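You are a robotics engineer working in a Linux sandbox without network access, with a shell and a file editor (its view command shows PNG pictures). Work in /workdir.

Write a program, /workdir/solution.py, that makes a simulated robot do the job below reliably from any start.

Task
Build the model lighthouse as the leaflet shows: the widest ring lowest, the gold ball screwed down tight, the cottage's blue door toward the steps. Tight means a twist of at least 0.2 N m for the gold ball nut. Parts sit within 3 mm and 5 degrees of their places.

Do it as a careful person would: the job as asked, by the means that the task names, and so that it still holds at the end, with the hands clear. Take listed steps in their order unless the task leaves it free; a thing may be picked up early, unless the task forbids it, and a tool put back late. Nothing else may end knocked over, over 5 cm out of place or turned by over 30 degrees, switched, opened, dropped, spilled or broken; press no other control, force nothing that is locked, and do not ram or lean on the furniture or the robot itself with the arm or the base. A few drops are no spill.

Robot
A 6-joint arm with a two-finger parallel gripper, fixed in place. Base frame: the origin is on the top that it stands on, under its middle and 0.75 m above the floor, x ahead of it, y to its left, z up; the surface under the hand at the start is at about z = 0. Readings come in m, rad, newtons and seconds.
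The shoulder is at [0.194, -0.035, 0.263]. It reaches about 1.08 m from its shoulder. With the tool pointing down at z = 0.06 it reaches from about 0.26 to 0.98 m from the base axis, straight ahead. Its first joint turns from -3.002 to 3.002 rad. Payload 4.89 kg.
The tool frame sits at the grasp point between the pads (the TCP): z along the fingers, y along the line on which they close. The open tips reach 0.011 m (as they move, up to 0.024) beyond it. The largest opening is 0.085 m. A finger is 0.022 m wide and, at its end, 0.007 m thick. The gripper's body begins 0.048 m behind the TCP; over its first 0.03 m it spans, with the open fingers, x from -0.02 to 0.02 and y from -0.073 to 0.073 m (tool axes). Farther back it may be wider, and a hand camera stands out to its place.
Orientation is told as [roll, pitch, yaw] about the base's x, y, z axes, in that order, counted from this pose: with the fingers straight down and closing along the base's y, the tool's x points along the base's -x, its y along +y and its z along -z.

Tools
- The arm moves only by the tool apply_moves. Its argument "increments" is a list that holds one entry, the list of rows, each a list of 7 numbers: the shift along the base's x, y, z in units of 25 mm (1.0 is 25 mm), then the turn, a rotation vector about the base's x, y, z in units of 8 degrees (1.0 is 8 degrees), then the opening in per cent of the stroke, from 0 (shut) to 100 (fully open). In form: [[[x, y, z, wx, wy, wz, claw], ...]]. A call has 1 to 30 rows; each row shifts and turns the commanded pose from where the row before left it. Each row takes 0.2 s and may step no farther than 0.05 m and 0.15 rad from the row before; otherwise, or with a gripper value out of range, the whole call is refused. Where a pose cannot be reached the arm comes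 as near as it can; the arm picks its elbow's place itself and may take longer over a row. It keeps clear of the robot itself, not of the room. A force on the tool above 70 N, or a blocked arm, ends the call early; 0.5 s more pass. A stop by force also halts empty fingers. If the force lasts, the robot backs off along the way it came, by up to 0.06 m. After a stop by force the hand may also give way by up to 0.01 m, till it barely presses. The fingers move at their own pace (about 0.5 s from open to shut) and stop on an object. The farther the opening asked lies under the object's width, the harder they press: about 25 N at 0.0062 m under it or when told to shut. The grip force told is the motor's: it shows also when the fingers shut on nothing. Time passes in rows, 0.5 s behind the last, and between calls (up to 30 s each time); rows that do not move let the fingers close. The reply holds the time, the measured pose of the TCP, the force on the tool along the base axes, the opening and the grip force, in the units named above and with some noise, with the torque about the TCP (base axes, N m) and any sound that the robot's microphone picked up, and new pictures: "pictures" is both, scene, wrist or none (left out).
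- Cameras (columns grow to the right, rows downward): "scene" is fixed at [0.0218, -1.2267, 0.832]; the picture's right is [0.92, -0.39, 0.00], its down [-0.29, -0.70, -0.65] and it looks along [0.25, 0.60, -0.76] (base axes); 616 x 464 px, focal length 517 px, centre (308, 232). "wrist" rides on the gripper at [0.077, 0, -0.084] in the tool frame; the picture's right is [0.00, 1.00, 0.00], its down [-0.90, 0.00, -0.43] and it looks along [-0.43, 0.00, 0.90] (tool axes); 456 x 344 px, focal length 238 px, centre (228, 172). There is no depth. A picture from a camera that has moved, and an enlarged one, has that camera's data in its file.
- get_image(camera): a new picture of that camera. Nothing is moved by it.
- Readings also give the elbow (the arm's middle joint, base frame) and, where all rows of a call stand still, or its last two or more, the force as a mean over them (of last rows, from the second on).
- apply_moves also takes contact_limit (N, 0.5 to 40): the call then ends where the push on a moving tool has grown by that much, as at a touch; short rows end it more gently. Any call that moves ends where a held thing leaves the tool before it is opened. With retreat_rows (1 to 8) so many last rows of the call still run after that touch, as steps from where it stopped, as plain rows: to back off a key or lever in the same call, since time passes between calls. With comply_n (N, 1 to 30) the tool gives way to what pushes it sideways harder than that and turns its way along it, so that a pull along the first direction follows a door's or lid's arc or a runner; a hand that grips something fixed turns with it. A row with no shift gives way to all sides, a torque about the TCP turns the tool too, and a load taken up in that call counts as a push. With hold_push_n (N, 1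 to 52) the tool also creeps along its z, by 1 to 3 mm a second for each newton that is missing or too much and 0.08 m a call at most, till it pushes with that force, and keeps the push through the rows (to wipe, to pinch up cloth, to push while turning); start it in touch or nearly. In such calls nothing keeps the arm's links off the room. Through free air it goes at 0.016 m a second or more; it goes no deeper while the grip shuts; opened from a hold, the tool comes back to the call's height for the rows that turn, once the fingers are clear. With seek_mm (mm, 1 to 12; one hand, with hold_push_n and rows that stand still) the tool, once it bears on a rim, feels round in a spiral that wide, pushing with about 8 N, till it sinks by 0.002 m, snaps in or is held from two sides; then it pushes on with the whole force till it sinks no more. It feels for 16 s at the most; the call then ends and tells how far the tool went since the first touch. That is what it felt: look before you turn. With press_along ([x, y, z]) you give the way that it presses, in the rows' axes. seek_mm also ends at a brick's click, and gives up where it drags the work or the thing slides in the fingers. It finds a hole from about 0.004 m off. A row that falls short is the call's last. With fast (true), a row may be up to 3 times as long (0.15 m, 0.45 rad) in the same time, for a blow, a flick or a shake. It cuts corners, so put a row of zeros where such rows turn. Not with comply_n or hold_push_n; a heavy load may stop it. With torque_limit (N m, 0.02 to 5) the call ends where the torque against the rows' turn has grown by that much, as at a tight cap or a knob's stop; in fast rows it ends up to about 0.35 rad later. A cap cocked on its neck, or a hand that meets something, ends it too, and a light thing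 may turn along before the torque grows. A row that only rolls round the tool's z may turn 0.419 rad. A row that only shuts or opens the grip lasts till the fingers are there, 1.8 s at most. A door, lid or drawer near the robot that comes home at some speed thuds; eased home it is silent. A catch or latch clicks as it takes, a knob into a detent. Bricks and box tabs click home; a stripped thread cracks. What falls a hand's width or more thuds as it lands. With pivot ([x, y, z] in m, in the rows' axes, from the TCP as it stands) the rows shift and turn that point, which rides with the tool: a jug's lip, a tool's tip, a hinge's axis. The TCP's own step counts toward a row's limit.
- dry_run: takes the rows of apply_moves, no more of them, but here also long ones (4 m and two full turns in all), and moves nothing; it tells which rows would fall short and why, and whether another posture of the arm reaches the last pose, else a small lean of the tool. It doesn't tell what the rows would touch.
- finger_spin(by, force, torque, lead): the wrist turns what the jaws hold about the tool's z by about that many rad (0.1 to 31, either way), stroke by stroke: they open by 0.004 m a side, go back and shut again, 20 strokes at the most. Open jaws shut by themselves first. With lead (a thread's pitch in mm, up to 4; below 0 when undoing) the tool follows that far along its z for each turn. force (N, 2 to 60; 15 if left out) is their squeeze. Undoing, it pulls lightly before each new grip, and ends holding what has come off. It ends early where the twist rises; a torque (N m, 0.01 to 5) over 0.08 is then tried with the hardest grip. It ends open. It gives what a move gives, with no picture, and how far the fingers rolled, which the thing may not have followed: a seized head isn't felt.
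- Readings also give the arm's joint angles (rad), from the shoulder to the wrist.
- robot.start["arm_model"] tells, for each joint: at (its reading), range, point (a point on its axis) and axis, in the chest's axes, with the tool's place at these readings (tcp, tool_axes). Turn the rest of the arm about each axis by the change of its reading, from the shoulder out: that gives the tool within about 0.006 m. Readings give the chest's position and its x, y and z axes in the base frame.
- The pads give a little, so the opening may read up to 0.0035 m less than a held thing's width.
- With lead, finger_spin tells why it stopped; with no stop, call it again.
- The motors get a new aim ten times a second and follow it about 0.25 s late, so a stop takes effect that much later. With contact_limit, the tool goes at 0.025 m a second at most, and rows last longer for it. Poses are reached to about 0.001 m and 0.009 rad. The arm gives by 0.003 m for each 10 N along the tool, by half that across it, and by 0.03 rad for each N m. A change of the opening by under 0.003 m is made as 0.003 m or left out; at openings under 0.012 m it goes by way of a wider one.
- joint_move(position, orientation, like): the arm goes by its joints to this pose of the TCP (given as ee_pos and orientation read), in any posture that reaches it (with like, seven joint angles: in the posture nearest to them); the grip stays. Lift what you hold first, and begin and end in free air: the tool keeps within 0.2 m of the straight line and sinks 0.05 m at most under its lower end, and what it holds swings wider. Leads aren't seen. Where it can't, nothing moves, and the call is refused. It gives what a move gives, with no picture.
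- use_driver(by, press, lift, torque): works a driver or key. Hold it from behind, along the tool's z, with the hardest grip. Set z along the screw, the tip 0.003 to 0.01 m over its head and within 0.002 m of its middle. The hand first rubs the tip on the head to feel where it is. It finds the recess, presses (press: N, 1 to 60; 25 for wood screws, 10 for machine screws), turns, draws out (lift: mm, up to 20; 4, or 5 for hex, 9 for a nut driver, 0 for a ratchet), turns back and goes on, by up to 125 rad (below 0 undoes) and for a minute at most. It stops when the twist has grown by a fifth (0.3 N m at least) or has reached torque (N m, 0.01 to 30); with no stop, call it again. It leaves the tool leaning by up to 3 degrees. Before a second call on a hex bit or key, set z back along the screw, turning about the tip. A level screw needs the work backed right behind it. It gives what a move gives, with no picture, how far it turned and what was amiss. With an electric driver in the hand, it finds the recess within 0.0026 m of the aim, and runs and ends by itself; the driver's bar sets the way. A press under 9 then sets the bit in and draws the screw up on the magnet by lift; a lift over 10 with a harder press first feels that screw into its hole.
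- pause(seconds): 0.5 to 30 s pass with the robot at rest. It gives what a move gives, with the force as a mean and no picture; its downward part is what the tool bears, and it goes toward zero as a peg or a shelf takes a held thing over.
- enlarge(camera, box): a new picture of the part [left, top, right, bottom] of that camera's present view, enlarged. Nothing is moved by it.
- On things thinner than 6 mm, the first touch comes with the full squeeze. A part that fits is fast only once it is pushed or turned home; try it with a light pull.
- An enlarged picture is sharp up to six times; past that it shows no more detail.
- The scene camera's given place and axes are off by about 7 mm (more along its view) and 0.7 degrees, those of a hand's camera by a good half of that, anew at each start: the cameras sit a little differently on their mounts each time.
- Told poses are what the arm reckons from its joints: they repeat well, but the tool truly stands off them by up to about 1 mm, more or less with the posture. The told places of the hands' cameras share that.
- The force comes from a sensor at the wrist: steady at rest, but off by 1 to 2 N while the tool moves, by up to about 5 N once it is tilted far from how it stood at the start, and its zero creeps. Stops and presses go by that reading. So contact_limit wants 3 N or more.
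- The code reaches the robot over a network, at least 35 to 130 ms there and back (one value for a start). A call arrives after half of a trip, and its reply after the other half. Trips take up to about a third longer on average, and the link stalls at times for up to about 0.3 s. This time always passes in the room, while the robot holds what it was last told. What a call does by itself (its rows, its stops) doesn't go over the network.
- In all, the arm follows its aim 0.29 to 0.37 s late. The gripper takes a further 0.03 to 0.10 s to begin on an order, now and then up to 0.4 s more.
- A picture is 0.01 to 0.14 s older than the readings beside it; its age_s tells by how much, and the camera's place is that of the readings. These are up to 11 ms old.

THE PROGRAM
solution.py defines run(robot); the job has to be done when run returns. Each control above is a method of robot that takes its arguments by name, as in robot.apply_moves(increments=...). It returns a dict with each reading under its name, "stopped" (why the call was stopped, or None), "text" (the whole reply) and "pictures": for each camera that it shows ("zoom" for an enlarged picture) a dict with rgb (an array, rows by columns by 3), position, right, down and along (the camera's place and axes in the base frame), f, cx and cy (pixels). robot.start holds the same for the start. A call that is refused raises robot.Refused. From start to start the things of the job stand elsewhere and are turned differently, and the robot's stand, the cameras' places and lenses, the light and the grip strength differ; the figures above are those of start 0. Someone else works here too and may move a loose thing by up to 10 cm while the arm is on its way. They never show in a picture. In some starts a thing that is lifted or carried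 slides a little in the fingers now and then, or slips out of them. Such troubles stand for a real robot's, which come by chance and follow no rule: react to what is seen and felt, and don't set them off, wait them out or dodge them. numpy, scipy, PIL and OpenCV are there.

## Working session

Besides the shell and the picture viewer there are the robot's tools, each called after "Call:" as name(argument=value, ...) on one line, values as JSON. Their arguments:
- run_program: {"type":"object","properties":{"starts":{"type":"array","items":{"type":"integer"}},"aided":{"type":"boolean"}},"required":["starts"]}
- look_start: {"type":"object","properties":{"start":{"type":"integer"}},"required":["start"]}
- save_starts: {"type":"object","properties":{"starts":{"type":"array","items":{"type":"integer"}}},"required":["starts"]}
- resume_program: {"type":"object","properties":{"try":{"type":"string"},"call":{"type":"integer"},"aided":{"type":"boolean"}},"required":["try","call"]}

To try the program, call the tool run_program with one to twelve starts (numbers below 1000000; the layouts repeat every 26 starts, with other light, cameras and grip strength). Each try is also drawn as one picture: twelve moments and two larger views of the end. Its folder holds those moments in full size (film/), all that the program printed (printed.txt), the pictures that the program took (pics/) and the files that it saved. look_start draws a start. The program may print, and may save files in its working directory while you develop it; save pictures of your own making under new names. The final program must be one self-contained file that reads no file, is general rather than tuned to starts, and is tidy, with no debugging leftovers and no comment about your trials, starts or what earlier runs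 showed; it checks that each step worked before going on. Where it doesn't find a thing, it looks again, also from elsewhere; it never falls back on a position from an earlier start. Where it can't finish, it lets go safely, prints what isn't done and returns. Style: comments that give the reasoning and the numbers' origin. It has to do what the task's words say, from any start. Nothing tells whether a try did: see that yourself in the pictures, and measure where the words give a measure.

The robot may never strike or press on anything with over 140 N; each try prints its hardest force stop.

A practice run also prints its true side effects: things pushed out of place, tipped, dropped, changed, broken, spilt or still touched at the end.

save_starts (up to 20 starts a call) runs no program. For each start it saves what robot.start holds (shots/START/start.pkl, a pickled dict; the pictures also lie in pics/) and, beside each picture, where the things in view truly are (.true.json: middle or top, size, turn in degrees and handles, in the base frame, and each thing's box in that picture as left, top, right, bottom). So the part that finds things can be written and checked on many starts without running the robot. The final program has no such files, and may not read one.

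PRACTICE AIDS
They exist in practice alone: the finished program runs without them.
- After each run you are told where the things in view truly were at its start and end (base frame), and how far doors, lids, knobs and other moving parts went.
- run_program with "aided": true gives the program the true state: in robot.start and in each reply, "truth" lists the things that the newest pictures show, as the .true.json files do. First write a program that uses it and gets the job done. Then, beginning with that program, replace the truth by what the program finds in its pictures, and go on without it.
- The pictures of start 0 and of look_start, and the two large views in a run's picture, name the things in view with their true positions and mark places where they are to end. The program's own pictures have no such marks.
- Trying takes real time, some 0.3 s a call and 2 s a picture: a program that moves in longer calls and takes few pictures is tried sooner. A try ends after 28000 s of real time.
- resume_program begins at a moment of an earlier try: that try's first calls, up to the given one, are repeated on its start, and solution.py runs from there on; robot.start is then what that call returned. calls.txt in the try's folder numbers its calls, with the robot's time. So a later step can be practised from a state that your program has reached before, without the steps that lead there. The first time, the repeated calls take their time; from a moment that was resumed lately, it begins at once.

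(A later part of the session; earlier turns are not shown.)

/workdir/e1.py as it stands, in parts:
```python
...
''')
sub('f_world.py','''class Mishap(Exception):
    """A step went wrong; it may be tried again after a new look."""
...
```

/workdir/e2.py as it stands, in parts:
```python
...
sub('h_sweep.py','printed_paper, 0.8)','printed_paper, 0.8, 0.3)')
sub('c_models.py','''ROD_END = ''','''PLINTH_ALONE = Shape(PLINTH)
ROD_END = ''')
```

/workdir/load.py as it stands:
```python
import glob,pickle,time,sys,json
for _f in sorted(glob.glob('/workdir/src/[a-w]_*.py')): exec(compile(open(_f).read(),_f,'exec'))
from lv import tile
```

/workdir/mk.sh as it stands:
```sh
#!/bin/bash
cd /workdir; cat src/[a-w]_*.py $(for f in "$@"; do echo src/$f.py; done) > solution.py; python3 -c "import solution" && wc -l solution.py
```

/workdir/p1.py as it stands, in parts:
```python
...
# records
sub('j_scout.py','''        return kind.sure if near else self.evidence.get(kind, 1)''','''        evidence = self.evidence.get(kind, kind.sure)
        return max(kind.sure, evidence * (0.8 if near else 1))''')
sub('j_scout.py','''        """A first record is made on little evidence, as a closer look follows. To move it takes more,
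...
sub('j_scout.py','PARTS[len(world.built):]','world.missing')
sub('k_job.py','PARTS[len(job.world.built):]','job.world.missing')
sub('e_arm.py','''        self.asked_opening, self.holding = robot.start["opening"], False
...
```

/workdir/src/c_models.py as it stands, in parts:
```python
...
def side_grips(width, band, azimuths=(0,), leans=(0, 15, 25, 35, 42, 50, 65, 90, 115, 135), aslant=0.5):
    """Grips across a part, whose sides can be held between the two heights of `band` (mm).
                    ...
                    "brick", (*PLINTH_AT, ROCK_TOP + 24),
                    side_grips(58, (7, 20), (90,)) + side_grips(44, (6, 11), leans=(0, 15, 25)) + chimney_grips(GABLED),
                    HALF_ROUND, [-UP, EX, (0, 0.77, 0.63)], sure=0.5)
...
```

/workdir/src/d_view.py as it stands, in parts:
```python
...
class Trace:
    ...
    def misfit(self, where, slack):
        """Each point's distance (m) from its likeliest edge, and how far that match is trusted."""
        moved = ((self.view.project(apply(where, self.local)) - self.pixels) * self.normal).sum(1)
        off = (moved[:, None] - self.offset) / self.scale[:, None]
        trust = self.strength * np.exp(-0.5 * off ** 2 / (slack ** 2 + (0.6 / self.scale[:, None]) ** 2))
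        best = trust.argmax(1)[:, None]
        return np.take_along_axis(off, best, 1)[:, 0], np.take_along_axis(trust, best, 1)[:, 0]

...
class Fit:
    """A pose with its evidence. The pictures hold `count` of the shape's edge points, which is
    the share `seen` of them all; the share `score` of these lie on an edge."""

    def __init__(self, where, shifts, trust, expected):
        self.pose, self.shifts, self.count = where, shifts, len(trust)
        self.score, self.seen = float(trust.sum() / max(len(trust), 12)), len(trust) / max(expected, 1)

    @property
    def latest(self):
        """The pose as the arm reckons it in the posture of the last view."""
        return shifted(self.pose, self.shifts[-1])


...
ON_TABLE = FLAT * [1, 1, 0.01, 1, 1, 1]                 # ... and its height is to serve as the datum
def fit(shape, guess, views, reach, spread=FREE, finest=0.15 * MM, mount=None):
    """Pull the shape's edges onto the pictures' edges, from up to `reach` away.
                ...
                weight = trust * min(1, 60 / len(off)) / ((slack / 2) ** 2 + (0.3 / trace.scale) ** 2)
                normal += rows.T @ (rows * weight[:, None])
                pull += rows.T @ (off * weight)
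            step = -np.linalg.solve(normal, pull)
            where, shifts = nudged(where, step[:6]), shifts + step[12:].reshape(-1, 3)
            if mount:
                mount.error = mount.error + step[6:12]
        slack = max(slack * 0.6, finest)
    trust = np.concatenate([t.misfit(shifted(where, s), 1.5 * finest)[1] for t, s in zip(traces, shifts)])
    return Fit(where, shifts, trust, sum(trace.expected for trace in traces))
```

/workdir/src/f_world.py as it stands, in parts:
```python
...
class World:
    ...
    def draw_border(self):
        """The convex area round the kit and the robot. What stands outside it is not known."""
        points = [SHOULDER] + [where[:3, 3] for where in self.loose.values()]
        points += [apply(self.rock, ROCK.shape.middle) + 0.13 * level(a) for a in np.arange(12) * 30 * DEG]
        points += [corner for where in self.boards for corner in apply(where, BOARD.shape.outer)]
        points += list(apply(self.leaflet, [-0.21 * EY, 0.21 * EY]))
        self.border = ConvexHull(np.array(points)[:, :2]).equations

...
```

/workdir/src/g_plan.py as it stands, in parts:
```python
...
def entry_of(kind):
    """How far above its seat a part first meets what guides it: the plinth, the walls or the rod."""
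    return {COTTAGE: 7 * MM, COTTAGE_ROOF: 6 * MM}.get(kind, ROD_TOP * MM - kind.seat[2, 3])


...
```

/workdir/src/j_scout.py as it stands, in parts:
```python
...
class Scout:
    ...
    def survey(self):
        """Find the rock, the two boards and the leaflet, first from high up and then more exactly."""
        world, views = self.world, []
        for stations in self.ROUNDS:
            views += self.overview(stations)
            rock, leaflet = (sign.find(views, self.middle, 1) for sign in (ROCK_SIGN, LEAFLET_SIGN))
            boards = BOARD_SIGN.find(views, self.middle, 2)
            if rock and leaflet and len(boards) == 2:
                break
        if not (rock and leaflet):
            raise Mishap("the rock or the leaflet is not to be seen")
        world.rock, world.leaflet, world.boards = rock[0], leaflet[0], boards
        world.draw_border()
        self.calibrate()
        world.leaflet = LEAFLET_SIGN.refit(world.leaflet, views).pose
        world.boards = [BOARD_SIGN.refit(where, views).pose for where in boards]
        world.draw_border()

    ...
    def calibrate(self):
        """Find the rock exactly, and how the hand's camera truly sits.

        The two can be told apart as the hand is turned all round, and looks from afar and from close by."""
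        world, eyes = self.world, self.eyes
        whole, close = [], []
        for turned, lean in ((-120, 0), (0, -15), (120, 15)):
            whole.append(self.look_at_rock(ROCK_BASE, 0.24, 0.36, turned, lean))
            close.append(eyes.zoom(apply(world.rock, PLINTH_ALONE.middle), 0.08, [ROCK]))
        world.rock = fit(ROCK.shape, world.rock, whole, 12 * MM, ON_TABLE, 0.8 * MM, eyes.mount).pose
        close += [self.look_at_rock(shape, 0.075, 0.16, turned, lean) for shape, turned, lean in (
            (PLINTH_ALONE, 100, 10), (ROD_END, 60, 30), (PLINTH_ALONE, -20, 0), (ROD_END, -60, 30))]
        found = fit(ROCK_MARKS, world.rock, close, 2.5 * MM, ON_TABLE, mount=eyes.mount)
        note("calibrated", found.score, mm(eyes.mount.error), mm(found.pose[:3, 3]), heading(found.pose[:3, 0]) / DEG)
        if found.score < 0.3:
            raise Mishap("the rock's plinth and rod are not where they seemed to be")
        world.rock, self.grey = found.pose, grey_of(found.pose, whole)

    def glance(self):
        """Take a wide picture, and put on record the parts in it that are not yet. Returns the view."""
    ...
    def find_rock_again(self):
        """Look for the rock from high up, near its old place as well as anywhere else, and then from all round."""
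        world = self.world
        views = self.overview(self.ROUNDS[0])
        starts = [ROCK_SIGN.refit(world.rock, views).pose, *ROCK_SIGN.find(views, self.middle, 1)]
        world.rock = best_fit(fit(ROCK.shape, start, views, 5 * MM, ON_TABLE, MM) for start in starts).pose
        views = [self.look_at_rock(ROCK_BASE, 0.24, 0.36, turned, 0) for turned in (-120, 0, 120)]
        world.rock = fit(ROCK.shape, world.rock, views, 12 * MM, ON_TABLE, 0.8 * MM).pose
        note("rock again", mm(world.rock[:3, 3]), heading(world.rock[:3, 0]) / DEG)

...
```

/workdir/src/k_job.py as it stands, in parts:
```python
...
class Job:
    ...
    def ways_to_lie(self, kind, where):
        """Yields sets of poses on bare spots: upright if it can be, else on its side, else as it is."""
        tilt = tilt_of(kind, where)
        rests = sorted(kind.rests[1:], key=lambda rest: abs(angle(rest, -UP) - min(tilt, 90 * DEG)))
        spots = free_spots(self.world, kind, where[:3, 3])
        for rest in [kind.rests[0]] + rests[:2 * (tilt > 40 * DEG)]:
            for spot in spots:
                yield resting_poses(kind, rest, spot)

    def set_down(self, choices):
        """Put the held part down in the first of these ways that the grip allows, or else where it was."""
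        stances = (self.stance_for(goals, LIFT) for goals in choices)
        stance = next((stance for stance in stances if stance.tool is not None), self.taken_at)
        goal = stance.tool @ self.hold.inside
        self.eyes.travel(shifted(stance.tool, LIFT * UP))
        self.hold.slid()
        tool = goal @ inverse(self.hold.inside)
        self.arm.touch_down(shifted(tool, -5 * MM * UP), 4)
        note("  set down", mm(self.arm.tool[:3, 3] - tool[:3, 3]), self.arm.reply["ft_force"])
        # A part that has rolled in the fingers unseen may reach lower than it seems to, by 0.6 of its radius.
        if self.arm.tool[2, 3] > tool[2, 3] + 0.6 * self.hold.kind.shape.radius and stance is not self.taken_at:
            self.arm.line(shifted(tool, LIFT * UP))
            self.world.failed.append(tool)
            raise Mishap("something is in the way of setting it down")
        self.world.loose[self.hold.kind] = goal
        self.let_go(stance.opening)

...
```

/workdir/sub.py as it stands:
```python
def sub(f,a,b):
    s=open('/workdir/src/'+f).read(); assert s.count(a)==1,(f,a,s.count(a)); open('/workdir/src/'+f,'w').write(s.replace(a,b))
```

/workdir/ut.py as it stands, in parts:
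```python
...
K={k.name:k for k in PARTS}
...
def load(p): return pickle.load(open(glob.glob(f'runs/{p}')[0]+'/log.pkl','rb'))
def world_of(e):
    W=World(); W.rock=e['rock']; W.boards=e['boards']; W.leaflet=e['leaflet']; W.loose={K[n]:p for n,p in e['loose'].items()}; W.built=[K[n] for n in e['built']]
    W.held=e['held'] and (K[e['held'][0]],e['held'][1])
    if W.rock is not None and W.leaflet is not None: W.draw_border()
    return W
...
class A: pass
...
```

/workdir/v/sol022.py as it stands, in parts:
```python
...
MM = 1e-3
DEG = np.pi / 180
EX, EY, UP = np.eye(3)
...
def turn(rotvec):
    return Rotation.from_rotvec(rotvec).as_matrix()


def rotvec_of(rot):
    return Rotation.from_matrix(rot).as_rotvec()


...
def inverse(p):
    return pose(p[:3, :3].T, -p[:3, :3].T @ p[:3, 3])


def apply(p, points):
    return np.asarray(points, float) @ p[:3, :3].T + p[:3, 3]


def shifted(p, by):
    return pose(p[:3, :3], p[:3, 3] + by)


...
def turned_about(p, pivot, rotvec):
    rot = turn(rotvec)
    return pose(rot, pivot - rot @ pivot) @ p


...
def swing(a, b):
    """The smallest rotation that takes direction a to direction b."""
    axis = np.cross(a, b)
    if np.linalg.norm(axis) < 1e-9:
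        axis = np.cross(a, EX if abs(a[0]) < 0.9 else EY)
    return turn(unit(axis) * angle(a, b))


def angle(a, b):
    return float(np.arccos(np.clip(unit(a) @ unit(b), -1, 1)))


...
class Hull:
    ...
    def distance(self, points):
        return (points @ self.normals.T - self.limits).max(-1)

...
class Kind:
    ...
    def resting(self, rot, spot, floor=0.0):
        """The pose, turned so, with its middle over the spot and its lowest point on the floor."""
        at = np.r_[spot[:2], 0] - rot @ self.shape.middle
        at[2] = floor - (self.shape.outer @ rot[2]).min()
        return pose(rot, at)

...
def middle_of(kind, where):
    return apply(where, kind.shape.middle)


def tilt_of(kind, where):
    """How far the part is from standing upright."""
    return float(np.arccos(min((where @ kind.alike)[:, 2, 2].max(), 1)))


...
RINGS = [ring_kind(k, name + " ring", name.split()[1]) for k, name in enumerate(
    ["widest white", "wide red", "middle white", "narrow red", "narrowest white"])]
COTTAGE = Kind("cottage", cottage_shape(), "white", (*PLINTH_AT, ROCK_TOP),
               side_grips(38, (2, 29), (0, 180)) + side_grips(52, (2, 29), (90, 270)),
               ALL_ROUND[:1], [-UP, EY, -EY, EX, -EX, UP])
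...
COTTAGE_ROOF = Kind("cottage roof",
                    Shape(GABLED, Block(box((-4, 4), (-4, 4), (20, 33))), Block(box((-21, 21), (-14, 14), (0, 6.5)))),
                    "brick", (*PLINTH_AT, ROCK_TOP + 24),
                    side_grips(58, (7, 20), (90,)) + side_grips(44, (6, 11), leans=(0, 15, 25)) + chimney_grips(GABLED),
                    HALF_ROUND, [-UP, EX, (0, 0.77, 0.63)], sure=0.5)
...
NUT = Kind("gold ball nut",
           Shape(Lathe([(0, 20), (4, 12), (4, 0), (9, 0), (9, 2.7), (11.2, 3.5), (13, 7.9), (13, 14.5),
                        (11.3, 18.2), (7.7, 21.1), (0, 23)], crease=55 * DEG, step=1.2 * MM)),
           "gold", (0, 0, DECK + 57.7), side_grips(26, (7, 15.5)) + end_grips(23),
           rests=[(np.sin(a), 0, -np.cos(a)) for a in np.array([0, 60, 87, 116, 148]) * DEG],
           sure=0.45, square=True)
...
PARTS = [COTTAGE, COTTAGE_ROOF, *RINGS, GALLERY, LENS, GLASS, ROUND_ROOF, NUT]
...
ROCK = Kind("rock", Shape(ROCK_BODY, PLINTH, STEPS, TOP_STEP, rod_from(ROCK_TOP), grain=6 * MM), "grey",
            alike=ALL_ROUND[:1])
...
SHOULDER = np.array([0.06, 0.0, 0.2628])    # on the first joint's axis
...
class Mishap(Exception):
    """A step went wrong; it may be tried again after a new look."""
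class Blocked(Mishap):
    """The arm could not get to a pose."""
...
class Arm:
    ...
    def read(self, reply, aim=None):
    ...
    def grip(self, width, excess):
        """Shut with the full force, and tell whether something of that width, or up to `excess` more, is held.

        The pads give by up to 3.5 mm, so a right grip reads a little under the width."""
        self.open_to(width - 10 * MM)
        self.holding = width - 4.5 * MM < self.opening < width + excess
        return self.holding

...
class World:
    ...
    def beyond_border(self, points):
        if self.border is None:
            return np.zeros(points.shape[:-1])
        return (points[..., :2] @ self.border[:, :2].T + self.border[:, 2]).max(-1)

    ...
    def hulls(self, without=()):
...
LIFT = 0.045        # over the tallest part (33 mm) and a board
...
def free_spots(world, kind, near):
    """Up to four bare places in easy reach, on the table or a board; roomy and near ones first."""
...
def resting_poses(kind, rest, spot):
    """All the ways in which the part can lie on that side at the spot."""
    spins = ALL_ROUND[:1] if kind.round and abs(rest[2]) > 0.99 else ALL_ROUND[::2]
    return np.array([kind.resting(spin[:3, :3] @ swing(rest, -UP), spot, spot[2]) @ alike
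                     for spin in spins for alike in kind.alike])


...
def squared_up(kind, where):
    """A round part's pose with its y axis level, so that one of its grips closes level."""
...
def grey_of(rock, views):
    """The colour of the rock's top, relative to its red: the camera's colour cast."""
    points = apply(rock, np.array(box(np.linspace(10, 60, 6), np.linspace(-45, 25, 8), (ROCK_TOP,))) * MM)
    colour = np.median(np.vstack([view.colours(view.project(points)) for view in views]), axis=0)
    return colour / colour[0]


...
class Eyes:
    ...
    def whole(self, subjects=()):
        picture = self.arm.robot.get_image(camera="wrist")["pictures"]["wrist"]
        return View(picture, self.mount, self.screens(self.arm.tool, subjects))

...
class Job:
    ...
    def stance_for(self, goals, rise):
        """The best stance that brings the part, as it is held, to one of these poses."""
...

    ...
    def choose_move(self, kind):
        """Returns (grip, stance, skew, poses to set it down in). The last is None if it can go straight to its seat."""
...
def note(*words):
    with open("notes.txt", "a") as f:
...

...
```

View /workdir/start0/pics/000_scene.png

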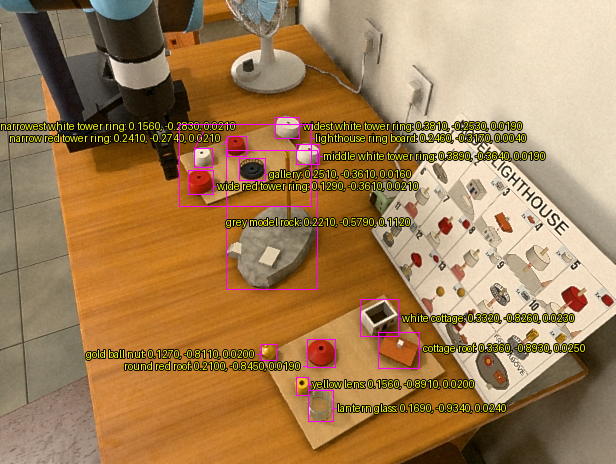

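```bash
cd /workdir && cp -r src src_bak5 && cat > x4.py <<'E'
from sub import sub
sub('d_view.py','''    the share `seen` of them all; the share `score` of these lie on an edge."""

    def __init__(self, where, shifts, trust, expected):
        self.pose, self.shifts, self.count = where, shifts, len(trust)
        self.score, self.seen = float(trust.sum() / max(len(trust), 12)), len(trust) / max(expected, 1)
''','''    the share `seen` of them all; the share `score` of these lie on an edge, and `weakest` in the worst picture."""

    def __init__(self, where, shifts, trusts, expected):
        trust = np.concatenate(trusts)
        self.pose, self.shifts, self.count = where, shifts, len(trust)
        self.score, self.seen = float(trust.sum() / max(len(trust), 12)), len(trust) / max(expected, 1)
        self.weakest = min(one.sum() / max(len(one), 12) for one in trusts)
''')
sub('d_view.py','''    trust = np.concatenate([t.misfit(shifted(where, s), 1.5 * finest)[1] for t, s in zip(traces, shifts)])
    return Fit(where, shifts, trust, sum''','''    trusts = [trace.misfit(shifted(where, shift), 1.5 * finest)[1] for trace, shift in zip(traces, shifts)]
    return Fit(where, shifts, trusts, sum''')
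sub('f_world.py','''        points = [SHOULDER] + [where[:3, 3] for where in self.loose.values()]
        points += [apply(self.rock''','''        points = [SHOULDER] + [apply(self.rock''')
sub('j_scout.py','''        self.calibrate()
        world.leaflet''','''        for tries_left in (2, 1, 0):
            if self.calibrate():
                break
            if not tries_left:
                raise Mishap("the rock's plinth and rod cannot be made out")
            self.eyes.mount.error = np.zeros(6)
            self.find_rock_again()
        world.leaflet''')
sub('j_scout.py','''        The two can be told apart as the hand is turned all round, and looks from afar and from close by."""''',
'''        The two can be told apart as the hand is turned all round, and looks from afar and from close by.
        Tells whether all the pictures agree; they do not if the rock was moved between them."""''')
sub('j_scout.py','''        if found.score < 0.3:
            raise Mishap("the rock's plinth and rod are not where they seemed to be")
        world.rock, self.grey = found.pose, grey_of(found.pose, whole)
''','''        world.rock, self.grey = found.pose, grey_of(found.pose, whole)
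        return found.weakest > self.ROCK_SURE
''')
sub('j_scout.py','''        note("calibrated", found.score,''','''        note("calibrated", found.score, found.weakest,''')
sub('j_scout.py''' (0.12, 0), (-0.06, -130)]]
''',''' (0.12, 0), (-0.06, -130)]]
    ROCK_SURE = 0.28    # where it stands the rock shows 0.35 of its edges or more, elsewhere seldom 0.25
''')
sub('j_scout.py','''        world, view = self.world, self.eyes.whole()
        for spot''','''        world, view = self.world, self.eyes.whole()
        rock = fit(ROCK.shape, world.rock, [view], 6 * MM, ON_TABLE, MM)
        if rock.seen > 0.2 and rock.score < self.ROCK_SURE:
            self.find_rock_again()
            raise Blocked("the rock has been moved")
        for spot''')
sub('j_scout.py','''        note("rock again"''','''        world.draw_border()
        note("rock again"''')
E
python3 x4.py && ./mk.sh x_note y_dev && cat load.py && sed -n '/== round roof/,$p' runs/022_start146/notes.txt | grep -v "spot\|scan" | cut -c1-170 | head -70
```

```text
  File "/workdir/x4.py", line 39
    sub('j_scout.py''' (0.12, 0), (-0.06, -130)]]
                                               ^
SyntaxError: closing parenthesis ']' does not match opening parenthesis '('
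```

```bash
cd /workdir && sed -i "s/sub('j_scout.py''' (0.12/sub('j_scout.py',''' (0.12/" x4.py && python3 x4.py && ./mk.sh x_note y_dev && cat load.py && sed -n '/== round roof/,$p' runs/022_start146/notes.txt | grep -v "spot\|scan" | cut -c1-170 | head -60
```

```text
2381 solution.py
import glob,pickle,time,sys,json
for _f in sorted(glob.glob('/workdir/src/[a-w]_*.py')): exec(compile(open(_f).read(),_f,'exec'))
from lv import tile
== round roof call 379 t 704.4
inspect round roof 0.85 [303.7, -930.5, 19.4] tilt 0.0 [-0.6, -0.2, 0.1]
   vs truth [0.7, 0.5, 0.4] tilt 0
restage [413.1, -485.1, 0.0] round roof 0.9 0.0 lean 42 tip [6.4, 0.0, 8.4] flaw 1.34 cost 0.18 open 12
  before 0.77 1.0 [-0.8, 1.2, 0.2] 0.12
  shut 46.8 48.0 33.5 [1.1, 2.3, 2.3] [-0.2, -0.5, 1.9]
  first 0.68 [-1.4, -0.2, 0.3] depth 1.1 [-1.1  0.4  1. ]
  hold 0.57 0.75 [0.5, -0.2, 0.1] across 0.5 turned 1.73 opening 46.4
   #394 stopped in row 22: the held thing left the tool; the commanded pose is now the measured one
   #394 ['heard: thud']
MISHAP call 394 it slipped out of the fingers
   #394 TRUTH moved round red roof [0.309, -0.652, 0.062] -> [0.356, -0.768, 0.011] yaw 157.0 85.0 tilt 180
inspect round roof 0.73 [356.1, -767.8, 11.7] tilt 180.0 [0.3, -0.3, 0.6]
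   vs truth [0.1, 0.2, 0.7] tilt 180
restage [406.1, -485.1, 21.9] round roof 0.9 0.0 lean 115 tip [6.7, 0.0, 1.1] flaw 1.00 cost 0.40 open 12
  before 0.76 1.0 [-1.1, -1.2, 0.1] 0.01
  shut 47.2 48.0 41.6 [-0.7, -1.8, -3.4] [0.1, 0.2, 0.1]
  first 0.81 [0.4, 0.6, 1.4] depth 0.8 [-0.2 -0.  -0.3]
  hold 0.8 0.8 [0.0, -0.1, 0.0] across 0.1 turned 0.0 opening 47.2
  hold 0.8 0.8 [0.2, 0.1, 0.2] across 0.3 turned 0.01 opening 47.2
  set down [-0.5, -0.2, 2.7] [-0.7, -0.6, 2.0]
   #432 TRUTH moved round red roof [0.412, -0.485, 0.014] -> [0.416, -0.483, 0.015] yaw -167.0 -166.0 tilt 137
   #433 TRUTH moved round red roof [0.416, -0.483, 0.015] -> [0.407, -0.491, 0.015] yaw -166.0 -180.0 tilt 137
inspect round roof 0.82 [406.3, -490.6, 15.4] tilt 137.84 [0.4, -0.5, 0.3]
   vs truth [-0.7, 0.4, 0.4] tilt 137
restage [406.1, -485.1, 21.9] round roof 0.9 0.0 lean 115 tip [6.7, 0.0, 1.1] flaw 1.00 cost 0.11 open 12
  before 0.88 0.9 [0.4, -0.9, 0.5] 0.19
  shut 46.8 48.0 37.1 [-1.4, -1.3, 0.9] [0.1, -0.8, 0.2]
  first 0.81 [-0.2, 0.8, -0.0] depth 0.1 [-0.4 -0.1 -0.8]
  hold 0.84 0.84 [0.0, -0.1, 0.0] across 0.1 turned 0.01 opening 46.8
  hold 0.81 0.81 [0.1, 0.0, 0.1] across 0.1 turned 0.02 opening 46.8
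  set down [-0.1, 0.7, 1.5] [-0.7, -0.9, 1.0]
inspect round roof 0.81 [411.6, -483.2, 15.2] tilt 136.12 [0.5, -0.4, 0.1]
   vs truth [-0.4, 0.8, 1.2] tilt 136
restage [406.1, -485.1, 21.9] round roof 0.9 0.0 lean 90 tip [9.0, 0.0, -0.0] flaw 0.79 cost 0.06 open 12
  before 0.85 1.0 [0.8, -1.5, 0.5] 0.03
  shut 47.9 48.0 34.3 [-1.4, -1.6, 0.4] [-0.5, 0.1, 0.1]
  first 0.87 [0.3, 0.5, 0.0] depth -0.2 [ 0.  -0.  -0.1]
  hold 0.85 0.85 [-0.0, -0.0, -0.0] across 0.0 turned 0.01 opening 47.9
  hold 0.85 0.85 [-0.0, 0.1, -0.0] across 0.1 turned 0.01 opening 47.9
  set down [-0.1, 0.0, 1.3] [-1.8, -1.6, 1.0]
inspect round roof 0.79 [412.8, -483.3, 15.4] tilt 136.02 [-0.1, -0.4, 0.3]
   vs truth [0.8, 0.7, 1.4] tilt 136
restage [406.1, -485.1, 21.9] round roof 0.9 0.0 lean 90 tip [9.0, 0.0, -0.0] flaw 0.79 cost 0.05 open 12
  before 0.81 1.0 [0.2, -1.2, 0.2] 0.03
  shut 47.9 48.0 37.3 [-2.5, -1.8, 1.8] [-0.3, -0.1, 0.4]
  first 0.86 [0.0, 0.5, -0.0] depth -0.0 [-0.  -0.  -0.1]
  hold 0.78 0.78 [-0.1, -0.1, -0.1] across 0.1 turned 0.05 opening 47.9
  hold 0.81 0.81 [0.1, -0.1, 0.1] across 0.2 turned 0.02 opening 47.9
  set down [0.6, 0.4, 1.3] [-1.5, -2.1, 0.9]
MISHAP call 498 it could not be set down handily
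inspect round roof 0.79 [413.1, -482.9, 15.4] tilt 136.08 [-0.1, -0.6, 0.2]
   vs truth [0.1, 0.1, 1.4] tilt 136
restage [406.1, -485.1, 21.9] round roof 0.9 0.0 lean 90 tip [9.0, 0.0, -0.0] flaw 0.79 cost 0.05 open 12
  before 0.83 1.0 [0.3, -1.2, 0.0] 0.02
  shut 47.9 48.0 33.4 [-2.0, -1.8, 1.4] [0.1, 0.2, 0.0]
  first 0.85 [0.3, 0.4, -0.3] depth -0.4 [-0.  -0.  -0.3]
  hold 0.76 0.76 [0.0, -0.0, 0.0] across 0.1 turned 0.05 opening 47.9
  hold 0.75 0.75 [-0.0, -0.0, -0.1] across 0.1 turned 0.07 opening 47.9
  set down [-0.0, 0.2, 1.0] [-1.7, -1.6, 1.3]
```

```bash
cd /workdir && cat > x5.py <<'E'
exec(open('bl.py').read())
import sys
note=lambda *a:None; mm=lambda v:0; describe=lambda p:0
def job_for(W):
    J=Job.__new__(Job); J.world=W; return J
name=sys.argv[1]
L=load(name); e=[e for e in L['log'] if e['kind']][0]
rng=np.random.default_rng(int(name.split('start')[1]))
kinds=[k for k in PARTS if k not in RINGS[1:4]] if len(sys.argv)<3 else [K[n] for n in sys.argv[2:]]
for kind in kinds:
    for rest in kind.rests[1:]:
        W=world_of(e); i=PARTS.index(kind); W.built=PARTS[:i]; W.loose={k:v for k,v in W.loose.items() if k in PARTS[i+1:]}; W.held=None
        while True:
            spot=np.r_[W.rock[:2,3]+rng.uniform(-.3,.3,2),0]
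            if W.beyond_border(spot)<-0.02 and min(h.distance(spot+0.004*UP) for h in W.hulls())>0.05: break
        where=kind.resting(turn(rng.uniform(0,6.28)*UP)@swing(rest,-UP),spot)
        J=job_for(W); chain=[]; t=time.time()
        for step in range(5):
            W.loose[kind]=squared_up(kind,where); chain.append('T%d'%round(tilt_of(kind,where)/DEG))
            try: grip,stance,skew,goals=J.choose_move(kind)
            except Mishap as m: chain.append('NOGRIP'); break
            chain.append('L%d/%d'%(round(np.arccos(-grip.tool[2,2])/DEG),round(np.arccos(-stance.tool[2,2])/DEG)))
            if goals is None: chain.append('ok'); break
            h=A(); h.inside=inverse(stance.tool)@W.loose.pop(kind); h.width=grip.width; J.hold=h
            s=J.stance_for(goals,LIFT)
            if s.tool is None: chain.append('NOPUT'); break
            where=s.tool@h.inside; chain.append('put%d/%d'%(round(tilt_of(kind,where)/DEG),round(np.arccos(-s.tool[2,2])/DEG)))
            if 1*DEG<tilt_of(kind,where)<49*DEG:
                up=where[:3,2]*np.sign(where[2,2]); where=kind.resting(swing(up,UP)@where[:3,:3],middle_of(kind,where),apply(where,kind.shape.outer)[:,2].min())
        print(kind,np.round(spot[:2],2),' '.join(chain),round(time.time()-t),flush=True)
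E
(OMP_NUM_THREADS=1 timeout 550 python3 -u x5.py 022_start155 > v/c1.txt 2>&1 &  OMP_NUM_THREADS=1 timeout 550 python3 -u x5.py 022_start70 > v/c2.txt 2>&1; wait); cat v/c1.txt v/c2.txt
```

```text
cottage [ 0.09 -0.43] T90 L90/0 put90/0 T90 L90/0 put90/0 T90 L90/0 put90/0 T90 L90/0 put90/0 T90 L90/0 put90/0 158
/workdir/x5.py:22: RuntimeWarning: invalid value encountered in arccos
  chain.append('L%d/%d'%(round(np.arccos(-grip.tool[2,2])/DEG),round(np.arccos(-stance.tool[2,2])/DEG)))
Traceback (most recent call last):
  File "/workdir/x5.py", line 22, in <module>
    chain.append('L%d/%d'%(round(np.arccos(-grip.tool[2,2])/DEG),round(np.arccos(-stance.tool[2,2])/DEG)))
                                                                 ~~~~~^^^^^^^^^^^^^^^^^^^^^^^^^^^^^^^^^^
ValueError: cannot convert float NaN to integer
cottage [ 0.73 -0.27] T90 L90/0 put90/0 T90 L42/48 put0/42 T0 L0/0 ok 34
cottage [ 0.7  -0.36] T90 L50/40 put0/50 T0 L0/0 ok 4
/workdir/x5.py:22: RuntimeWarning: invalid value encountered in arccos
  chain.append('L%d/%d'%(round(np.arccos(-grip.tool[2,2])/DEG),round(np.arccos(-stance.tool[2,2])/DEG)))
Traceback (most recent call last):
  File "/workdir/x5.py", line 22, in <module>
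    chain.append('L%d/%d'%(round(np.arccos(-grip.tool[2,2])/DEG),round(np.arccos(-stance.tool[2,2])/DEG)))
                                                                 ~~~~~^^^^^^^^^^^^^^^^^^^^^^^^^^^^^^^^^^
ValueError: cannot convert float NaN to integer
```

```bash
cd /workdir && cat > x6.py <<'E'
from sub import sub
sub('k_job.py','''        """Yields sets of poses on bare spots: upright if it can be, else on its side, else as it is."""
        tilt = tilt_of(kind, where)
        rests = sorted(kind.rests[1:], key=lambda rest: abs(angle(rest, -UP) - min(tilt, 90 * DEG)))
        spots = free_spots(self.world, kind, where[:3, 3])
        for rest in [kind.rests[0]] + rests[:2 * (tilt > 40 * DEG)]:
            for spot in spots:
                yield resting_poses(kind, rest, spot)
''','''        """Yields sets of poses on bare spots, upright ones first.

        The table leaves the hand too little room to right some fallen parts. These are set on the edge of
        their foot, 12 degrees or more short of their balance, so that they sink upright; or else on a side."""
        tilt, ways = tilt_of(kind, where), [[-UP]]
        if tilt > 40 * DEG:
            foot = kind.shape.outer[kind.shape.outer[:, 2] < MM]
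            for tip in np.array([22, 40, 54]) * DEG:
                ways.append([np.sin(tip) * side - np.cos(tip) * UP for side in (EX, -EX, EY, -EY)[:1 if kind.round else 4]
                             if tip < np.arctan2((foot @ side).max(), kind.shape.middle[2]) - 12 * DEG])
            rests = sorted(kind.rests[1:], key=lambda rest: abs(angle(rest, -UP) - min(tilt, 90 * DEG)))
            ways += [[rest] for rest in rests[:2]]
        spots = free_spots(self.world, kind, where[:3, 3])
        for downs, spot in itertools.product(filter(None, ways), spots):
            yield np.concatenate([resting_poses(kind, down, spot) for down in downs])
''')
E
python3 x6.py && sed -i 's/np.arccos(-grip.tool\[2,2\])/angle(grip.tool[:3,2],-UP)/; s/np.arccos(-stance.tool\[2,2\])/angle(stance.tool[:3,2],-UP)/; s/np.arccos(-s.tool\[2,2\])/angle(s.tool[:3,2],-UP)/; s/<49\*DEG:/<55*DEG:/' x5.py && (OMP_NUM_THREADS=1 timeout 560 python3 -u x5.py 022_start155 > v/c1.txt 2>&1 &  OMP_NUM_THREADS=1 timeout 560 python3 -u x5.py 022_start70 > v/c2.txt 2>&1; wait); cat v/c1.txt v/c2.txt
```

```text
cottage [ 0.09 -0.43] T90 L90/0 put22/68 T0 L0/0 ok 50
cottage [ 0.42 -0.47] T90 L65/25 put0/65 T0 L0/0 ok 3
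cottage [ 0.34 -0.62] T90 L65/25 put0/65 T0 L0/0 ok 7
cottage [ 0.29 -0.66] T90 L50/40 put0/50 T0 L0/0 ok 4
cottage [ 0.4  -0.55] T180 L135/45 put90/45 T90 L42/48 put0/42 T0 L0/0 ok 107
cottage roof [ 0.37 -0.52] T90 NOGRIP 77
cottage roof [ 0.42 -0.69] T129 L90/39 put22/68 T0 L15/15 ok 8
widest white ring [ 0.27 -0.66] T96 L35/62 put0/35 T0 L35/35 ok 4
widest white ring [ 0.41 -0.6 ] T180 L115/65 put96/19 T96 L50/48 put0/50 T0 L35/35 ok 58
narrowest white ring [ 0.35 -0.6 ] T96 L42/54 put0/42 T0 L25/25 ok 3
narrowest white ring [ 0.37 -0.56] T180 L115/65 put96/19 T96 L50/48 put0/50 T0 L25/25 ok 41
gallery [ 0.38 -0.54] T90 L65/38 put0/65 T0 L0/0 ok 4
gallery [ 0.36 -0.65] T180 L115/65 put90/25 T90 L50/42 put0/50 T0 L15/15 ok 30
lens [ 0.34 -0.54] T90 L65/25 put0/65 T0 L0/0 ok 5
lantern glass [ 0.08 -0.41] T90 L42/48 put0/42 T0 L0/0 ok 4
round roof [ 0.34 -0.58] T138 L115/26 put54/61 T0 L0/0 ok 33
round roof [ 0.32 -0.55] T180 L115/65 put138/23 T138 L90/48 put40/50 T0 L0/0 ok 59
gold ball nut [ 0.08 -0.38] T60 L50/10 put0/50 T0 L0/0 ok 2
gold ball nut [ 0.08 -0.33] T87 L135/48 put87/48 T87 L65/22 put0/65 T0 L0/0 ok 21
gold ball nut [ 0.36 -0.48] T116 L90/26 put22/68 T0 L0/0 ok 21
cottage [ 0.73 -0.27] T90 L90/0 put22/68 T0 L0/0 ok 38
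cottage [ 0.7  -0.36] T90 L50/40 put0/50 T0 L0/0 ok 4
cottage [ 0.64 -0.1 ] T90 L65/25 put22/43 T0 L0/0 ok 34
cottage [ 0.78 -0.2 ] T90 L90/0 put22/68 T0 L0/0 ok 38
cottage [ 0.4  -0.24] T180 L135/45 put90/45 T90 L65/25 put22/43 T0 L0/0 ok 88
cottage roof [ 0.65 -0.38] T90 NOGRIP 79
cottage roof [ 0.69 -0.19] T129 L115/14 put129/14 T129 L115/14 put129/14 T129 L115/14 put129/14 T129 L115/14 put129/14 T129 L115/14 put129/14 83
widest white ring [ 0.73 -0.29] T96 L42/55 put0/42 T0 L35/35 ok 4
widest white ring [ 0.63 -0.44] T180 L115/65 put96/19 T96 L65/34 put0/65 T0 L35/35 ok 54
narrowest white ring [ 0.3  -0.17] T96 L42/55 put0/42 T0 L25/25 ok 4
narrowest white ring [ 0.72 -0.26] T180 L135/45 put96/39 T96 L65/34 put0/65 T0 L25/25 ok 48
gallery [ 0.54 -0.12] T90 L50/40 put0/50 T0 L0/0 ok 5
gallery [ 0.64 -0.42] T180 L115/65 put90/29 T90 L50/40 put0/50 T0 L0/0 ok 27
lens [ 0.69 -0.07] T90 L50/40 put0/50 T0 L0/0 ok 5
lantern glass [ 0.67 -0.06] T90 L42/48 put0/42 T0 L0/0 ok 3
round roof [ 0.75 -0.31] T138 L90/48 put22/68 T0 L0/0 ok 20
```

```bash
cd /workdir && cat > x6.py <<'E'
from sub import sub
sub('k_job.py','''        their foot, 12 degrees or more short of their balance, so that they sink upright; or else on a side."""
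        tilt, ways = tilt_of(kind, where), [[-UP]]
        if tilt > 40 * DEG:
            foot = kind.shape.outer[kind.shape.outer[:, 2] < MM]
            for tip in np.array([22, 40, 54]) * DEG:
                ways.append([np.sin(tip) * side - np.cos(tip) * UP for side in (EX, -EX, EY, -EY)[:1 if kind.round else 4]
                             if tip < np.arctan2((foot @ side).max(), kind.shape.middle[2]) - 12 * DEG])
            rests = sorted(kind.rests[1:], key=lambda rest: abs(angle(rest, -UP) - min(tilt, 90 * DEG)))
            ways += [[rest] for rest in rests[:2]]
''','''        their foot, from where they sink upright, or else on a side."""
        tilt, ways = tilt_of(kind, where), [[-UP]]
        if tilt > 40 * DEG:
            rests = sorted(kind.rests[1:], key=lambda rest: abs(angle(rest, -UP) - min(tilt, 90 * DEG)))
            ways += [self_righting(kind, tip * DEG) for tip in (22, 40, 53)] + [[rest] for rest in rests[:2]]
''')
open('src/g_plan.py','a').write('''

def self_righting(kind, tip):
    """The directions (own frame) that may point down if the part is tipped so far and is to sink upright.

    It has to be 10 degrees short of its balance; then its middle would stand higher still 20 degrees on."""
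    def down(side, tilt):
        return np.sin(tilt) * side - np.cos(tilt) * UP

    corners = kind.shape.outer - kind.shape.middle
    return [down(side, tip) for side in ((EX,) if kind.round else (EX, -EX, EY, -EY))
            if (corners @ down(side, tip + 20 * DEG)).max() > (corners @ down(side, tip)).max()]
''')
sub('c_models.py','''side_grips(44, (6, 11), leans=(0, 15, 25)) + chimney''','''side_grips(44, (6, 11), leans=(0, 15, 25, 65, 90)) + chimney''')
E
python3 x6.py && tail -c 900 src/g_plan.py | head -8 && (OMP_NUM_THREADS=1 timeout 560 python3 -u x5.py 022_start155 "cottage roof" "round roof" "gold ball nut" > v/c1.txt 2>&1 &  OMP_NUM_THREADS=1 timeout 560 python3 -u x5.py 022_start70 "cottage roof" "round roof" "gold ball nut" > v/c2.txt 2>&1; wait); cat v/c1.txt v/c2.txt
```

```text
s(kind, rest, spot):
    """All the ways in which the part can lie on that side at the spot."""
    spins = ALL_ROUND[:1] if kind.round and abs(rest[2]) > 0.99 else ALL_ROUND[::2]
    return np.array([kind.resting(spin[:3, :3] @ swing(rest, -UP), spot, spot[2]) @ alike
                     for spin in spins for alike in kind.alike])


def self_righting(kind, tip):
cottage roof [ 0.09 -0.43] T90 L65/25 put0/65 T0 L15/15 ok 4
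cottage roof [ 0.42 -0.47] T129 L90/39 put40/50 T0 L0/0 ok 16
round roof [ 0.34 -0.62] T138 L90/50 put40/50 T0 L0/0 ok 26
round roof [ 0.29 -0.66] T180 L135/45 put138/3 T138 L90/50 put40/50 T0 L0/0 ok 66
gold ball nut [ 0.27 -0.44] T60 L15/45 put0/15 T0 L0/0 ok 1
gold ball nut [ 0.37 -0.52] T87 L65/22 put0/65 T0 L0/0 ok 1
gold ball nut [ 0.42 -0.69] T116 L115/1 put87/28 T87 L50/37 put0/50 T0 L0/0 ok 25
gold ball nut [ 0.3  -0.41] T148 L135/16 put87/48 T87 L65/22 put0/65 T0 L0/0 ok 21
cottage roof [ 0.73 -0.27] T90 L90/0 put22/68 T0 L0/0 ok 8
cottage roof [ 0.7  -0.36] T129 L135/6 put129/6 T129 L90/39 put22/68 T0 L0/0 ok 48
round roof [ 0.36 -0.2 ] T138 L115/26 put53/62 T0 L0/0 ok 28
round roof [ 0.71 -0.28] T180 L115/65 put138/23 T138 L115/23 put53/62 T0 L0/0 ok 66
gold ball nut [ 0.64 -0.1 ] T60 L65/14 put0/65 T0 L0/0 ok 2
gold ball nut [ 0.78 -0.2 ] T87 L65/22 put0/65 T0 L0/0 ok 3
gold ball nut [ 0.4  -0.24] T116 L115/1 put87/28 T87 L65/22 put0/65 T0 L0/0 ok 21
gold ball nut [ 0.65 -0.38] T148 L135/16 put87/48 T87 L50/37 put0/50 T0 L0/0 ok 19
```

```bash
cd /workdir && cat > x6.py <<'E'
from sub import sub
sub('k_job.py','''        self.world.loose[self.hold.kind] = goal
''','''        self.world.loose[self.hold.kind] = settled(self.hold.kind, goal)
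''')
open('src/g_plan.py','a').write('''

def settled(kind, where):
    """Where a part comes to lie once it is let go. A tipped one sinks upright about its lowest point."""
    if tilt_of(kind, where) > 55 * DEG:
        return where
    corners = apply(where, kind.shape.outer)
    return turned_about(where, corners[corners[:, 2].argmin()], rotvec_of(swing(where[:3, 2] * where[2, 2], UP)))
''')
E
python3 x6.py; cat w9.py; cat > x7.py <<'E'
exec(open('bl.py').read())
import re,collections
rows=[]
for f in sorted(glob.glob('runs/02[0-2]*/notes.txt')):
    kind=None; seq=[]
    def flush():
        if seq and kind not in (COTTAGE,COTTAGE_ROOF) and len(seq)>1: print(f.split('/')[1][:3]+f.split('/')[1][9:],kind.name[:14],'L',lean,' '.join(seq))
    for l in open(f):
        if l.startswith('=='): flush(); seq=[]; kind=K[l[3:].split(' call')[0]]
        m=re.match(r'plan .* lean (-?\d+)',l)
        if m: flush(); seq=[]; lean=int(m.group(1))
        m=re.match(r'  (down|seek|rubs).*left (-?[\d.]+) (\[.*?\])',l)
        if m:
            d=entry_of(kind)/MM-float(m.group(2))-(8.3 if kind is NUT else 0)
            seq.append('%s%.0f%s'%(m.group(1)[0],d,m.group(3).replace(' ','') if m.group(1)=='seek' else ''))
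    flush()
E
python3 x7.py | cut -c1-130
```

```text
import glob,re,collections
D=collections.defaultdict(list)
for f in sorted(glob.glob('runs/0[12]*_start*/notes.txt')):
    cur=None; plan=None
    for l in open(f):
        if l.startswith('=='): cur=l[3:].split(' call')[0]
        if l.startswith('plan'): plan=int(re.search(r'lean (\S+)',l)[1]); first=True
        m=re.match(r'  (down|rubs) .*left (\S+)',l)
        if m and first: D[(cur,plan)].append(float(m[2])); first=False
for k in sorted(D): print(k,[round(x) for x in D[k]])
020107 widest white r L 35 d13 s93[0.7,0.9] d198
020107 wide red ring L -50 d-1 s13[-0.5,-0.6] d13 s71[-1.1,-1.1] d170
020107 narrow red rin L -25 d14 s89[0.4,-0.9] d121
020107 narrowest whit L -25 d12 s89[-0.2,-0.5] d94
020107 gallery L -50 d8 s67[0.2,-1.7] d68
020125 wide red ring L 35 d10 s89[-0.5,2.2] d173
020125 middle white r L 35 d0 s13[-1.1,1.9] d125 s148[0.3,8.1] d148
020125 narrow red rin L -25 d14 s91[-0.5,-1.2] d120
020125 lens L 15 d51 s59[1.2,-0.4] d59
020125 gold ball nut L 0 d-2 s3[1.3,-1.2] d3
02056 lens L 0 d50 s58[-0.6,1.8] d58
02059 widest white r L 35 d17 s96[-1.0,1.1] d198
02059 middle white r L 35 d-1 s13[-2.1,1.0] d13 s93[-1.7,1.1] d146
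02059 gallery L 42 d0 s67[-1.9,8.3] d67
02059 lens L 0 d21 s57[1.0,8.2] d57
02062 widest white r L 35 d-1 s13[0.8,1.9] d13 s94[0.3,1.8] d198
02062 wide red ring L -50 d2 s74[-0.6,-3.2] d173
02062 middle white r L 35 d-1 s79[0.5,2.7] d145
02062 narrow red rin L -25 d109 s120[0.6,-1.1] d120
02062 gallery L -50 d14 s69[0.9,-0.9] d69
02063 widest white r L 35 d13 s93[-0.4,1.4] d198
02063 wide red ring L 35 d13 s93[0.1,0.1] d172
02063 middle white r L 35 d47 s93[0.0,0.6] d146
02063 narrow red rin L -25 d2 s79[0.6,-1.2] d119
02063 gallery L -42 d-1 s67[0.6,-1.4] d67
02063 round roof L 50 d1 s13[-1.0,3.7] d33
02064 middle white r L 35 d-0 s14[0.8,3.2] d147
02064 narrowest whit L 35 d-1 s79[0.2,1.9] d94
02064 lens L 0 d13 s59[-0.3,-0.2] d59
02064 round roof L 25 d2 s32[0.5,-0.9] d32
02064 gold ball nut L 0 d0 s5[4.3,-5.4] d5
02069 widest white r L -50 d13 s78[0.3,-1.8] d196
02069 wide red ring L -50 d14 s80[-0.4,-0.7] d174
02069 middle white r L 35 d13 s94[0.0,0.5] d146
02069 narrow red rin L -25 d16 s91[-0.5,-1.3] d123
02069 gold ball nut L 0 d-2 s2[0.2,-1.0] d2
02070 widest white r L -50 d-1 s12[1.4,-1.5] d197
02070 wide red ring L -50 d14 s76[-0.1,-1.6] d173
02070 middle white r L 35 d109 s146[-0.8,1.9] d146
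02070 narrow red rin L -25 d1 s76[0.4,-0.7] d122
02070 gallery L -42 d14 s69[-0.2,-1.5] d69
02071 widest white r L -50 d21 s54[-0.8,-0.9] d199
02071 wide red ring L -50 d75 s141[-0.0,-0.1] d173
02071 middle white r L 35 d9 s85[-0.7,1.9] d145
02071 narrow red rin L -25 d14 s92[0.5,-0.7] d122
02071 gallery L -50 d13 s68[0.7,-0.5] d68
02074 widest white r L 35 d-0 s80[-2.4,2.0] d198
02074 wide red ring L 35 d59 s139[-0.2,0.5] d172
02074 middle white r L 35 d0 s80[-1.9,1.2] d146
02074 narrow red rin L -25 d26 s106[0.7,-0.7] d120
02074 gallery L -42 d-2 s68[-0.4,-1.7] d68
02076 widest white r L -50 d90 s126[0.5,0.1] d199
02076 wide red ring L -50 d14 s78[1.3,0.1] d174
02076 middle white r L 35 d16 s94[-1.5,1.0] d146
02076 narrow red rin L -25 d15 s90[0.7,0.0] d123
02076 narrowest whit L -25 d13 s86[0.9,-0.1] d94
02076 gallery L -42 d16 s71[-0.8,-5.9] d71
02076 gold ball nut L 0 d-2 s-2[0.3,2.1] d-2 s-1[0.1,-1.6] d-2 s13[-11.7,7.2] d8
02076 gold ball nut L 0 d0 s5[0.5,-1.8] d5
021132 middle white r L 35 d1 s80[-0.9,1.7] d146
021132 narrow red rin L -25 d15 s95[0.4,-0.5] d122
021132 narrowest whit L -25 d14 s93[0.0,-0.0] d94
021135 widest white r L 35 r18 d198
021135 wide red ring L -50 d-0 s44[0.6,-0.3] d173
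021135 gallery L -42 r19 d68
021135 gold ball nut L 0 d1 s3[1.6,-1.4] d3
021136 widest white r L 35 d0 s79[0.1,1.4] d197
021136 middle white r L 35 r80 d146
021136 gallery L -65 d-1 s13[-0.1,-1.1] d13 s68[-1.4,-1.7] d68
021138 widest white r L 35 r21 d199
021138 wide red ring L 35 d-0 s79[1.5,2.6] d172
021138 middle white r L 35 d-0 s13[0.6,2.5] d146
021138 round roof L 50 d4 s5[-1.7,3.5] d5 s8[-2.2,9.0] d8 s6[-2.2,9.4] d6
021138 gold ball nut L 0 d-2 s3[-0.2,-0.2] d3
021139 wide red ring L 35 r47 d173
021139 middle white r L 35 d13 s93[-0.6,1.4] d147
021144 widest white r L -50 d-0 s78[1.5,0.3] d198
021144 wide red ring L -50 d1 s57[-0.6,-1.9] d173
021144 middle white r L 35 r21 d146
021144 narrow red rin L -25 d14 s87[-0.6,-0.7] d121
021144 lens L 0 d13 s59[0.3,-0.3] d59
021144 gold ball nut L 0 d1 s4[11.8,-0.2] d5
021145 widest white r L 35 d17 s61[-0.3,0.6] d198
021145 wide red ring L 35 r21 d172
021145 middle white r L 35 r48 d146
021145 gallery L -50 r24 d70
021145 gold ball nut L 0 d-2 s3[-0.7,5.4] d4
021146 widest white r L 35 d-1 s78[-0.6,1.2] d197
021146 wide red ring L 35 d-2 s79[-0.8,2.1] d171
021146 middle white r L 35 r107 d146
021146 gold ball nut L 0 d-3 s1[-2.8,3.2] d2
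021153 widest white r L 35 d-0 s79[0.2,2.2] d198
021153 wide red ring L 35 d0 s79[-0.1,1.9] d172
021153 middle white r L 35 d8 s88[0.9,2.9] d146
021153 narrow red rin L -25 d14 s86[-0.8,-1.2] d121
021153 gallery L -42 d13 s68[1.2,-0.6] d68
021153 gold ball nut L 0 d-1 s4[2.3,5.1] d4
021155 gallery L -25 d13 s68[0.2,-1.4] d68
021155 lens L 0 d13 s58[0.2,-2.5] d58
02156 wide red ring L -50 d14 s81[-0.4,-0.7] d173
02156 middle white r L 35 d-1 s14[-0.9,2.7] d146
02163 widest white r L 35 d14 s93[0.2,0.3] d198
02163 wide red ring L 35 d13 s93[-0.1,0.3] d172
02163 middle white r L 35 r52 d146
02163 gallery L -42 d-1 s13[0.2,-0.9] d13 s68[0.1,-1.6] d68
02163 round roof L 50 d3 s12[-0.8,3.6] r20 d37
022138 widest white r L 35 d0 s79[1.7,1.5] d198
022138 wide red ring L 35 d1 s13[1.0,1.9] d172
022138 middle white r L 35 d-0 s13[0.4,2.7] d146
022138 narrowest whit L -25 d13 s89[-0.2,-0.7] d94
022138 lens L 0 d13 s59[-0.3,0.7] d59
022146 widest white r L 35 d-1 s78[-0.5,1.2] d198
022146 wide red ring L 35 r64 d172
022146 narrow red rin L -25 d13 s87[-0.3,-2.0] d120
022146 narrowest whit L -25 d13 s93[0.5,-0.2] d94
022146 gallery L 0 d16 s71[0.1,-0.3] d71
022155 widest white r L -50 d14 s82[0.9,0.8] d199
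022155 narrow red rin L -25 d14 s90[0.2,-0.8] d121
022155 narrowest whit L -25 d13 s88[0.2,-0.8] d94
022155 gallery L -25 d13 s68[-3.9,-2.8] d68
022155 lens L 0 d12 s58[-0.7,-3.0] d58
022156 widest white r L 35 d-1 s14[-0.2,1.9] d14 s94[-1.1,1.7] d199
022156 middle white r L 35 d1 s79[-0.0,3.1] d146
022156 narrow red rin L -25 d14 s94[0.3,-0.3] d121
022156 narrowest whit L -25 d12 s88[-1.3,-1.1] d94
022159 widest white r L 35 d-1 s13[0.1,1.0] d13 s93[-0.2,2.4] d198
022159 wide red ring L -50 d0 s4[-1.0,-2.5] d5 s5[-1.7,4.2] d3 s3[2.7,3.5] d2
022159 wide red ring L -50 d-0 s77[-0.0,-1.2] d172
022159 middle white r L 35 r41 d146
022159 narrow red rin L -25 d-1 s14[0.3,-0.7] d14 s78[0.2,-2.0] d120
022163 widest white r L -50 d13 s78[0.8,-0.1] d199
022163 narrowest whit L -25 d13 s87[0.6,-0.8] d95
022163 lens L 0 d12 s58[-0.2,0.2] d58
022169 widest white r L 35 d-0 s68[-1.9,2.2] d197
022169 wide red ring L -50 d-1 s63[-0.0,-2.4] d171
022169 middle white r L 35 d-0 s80[-0.1,0.5] d146
022169 narrow red rin L -25 r33 d120
022169 narrowest whit L -25 d11 s89[0.4,-0.3] d93
022169 gallery L 0 d12 s67[0.4,0.1] d68
022176 middle white r L 35 r81 d146
02263 widest white r L 35 d-1 s13[-1.0,1.4] d13 s93[1.5,2.8] d198
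02263 wide red ring L 35 d-1 s80[-0.6,0.5] d172
02263 middle white r L 35 r131 d146
02263 narrow red rin L -25 d14 s87[-0.2,0.3] d121
02264 wide red ring L 35 d-1 s13[0.3,3.4] d13 s93[-0.5,3.0] d172
02264 middle white r L 35 d-1 s79[0.3,1.7] d146
02264 narrowest whit L 35 d-1 s14[-0.7,2.0] d14 s93[-0.2,3.0] d94
02264 lens L 0 d13 s59[0.3,1.4] d59
02270 widest white r L -50 d-1 s12[0.1,-1.7] d13 s77[0.9,-1.6] d198
02270 wide red ring L -50 d15 s67[0.5,-0.5] d173
02270 middle white r L 35 d12 s91[-2.1,1.5] d146
02270 narrowest whit L -25 d13 s85[-0.1,-0.9] d94
02270 gallery L 0 d4 s15[2.6,-1.4] d15 s69[2.7,-1.8] d70
```

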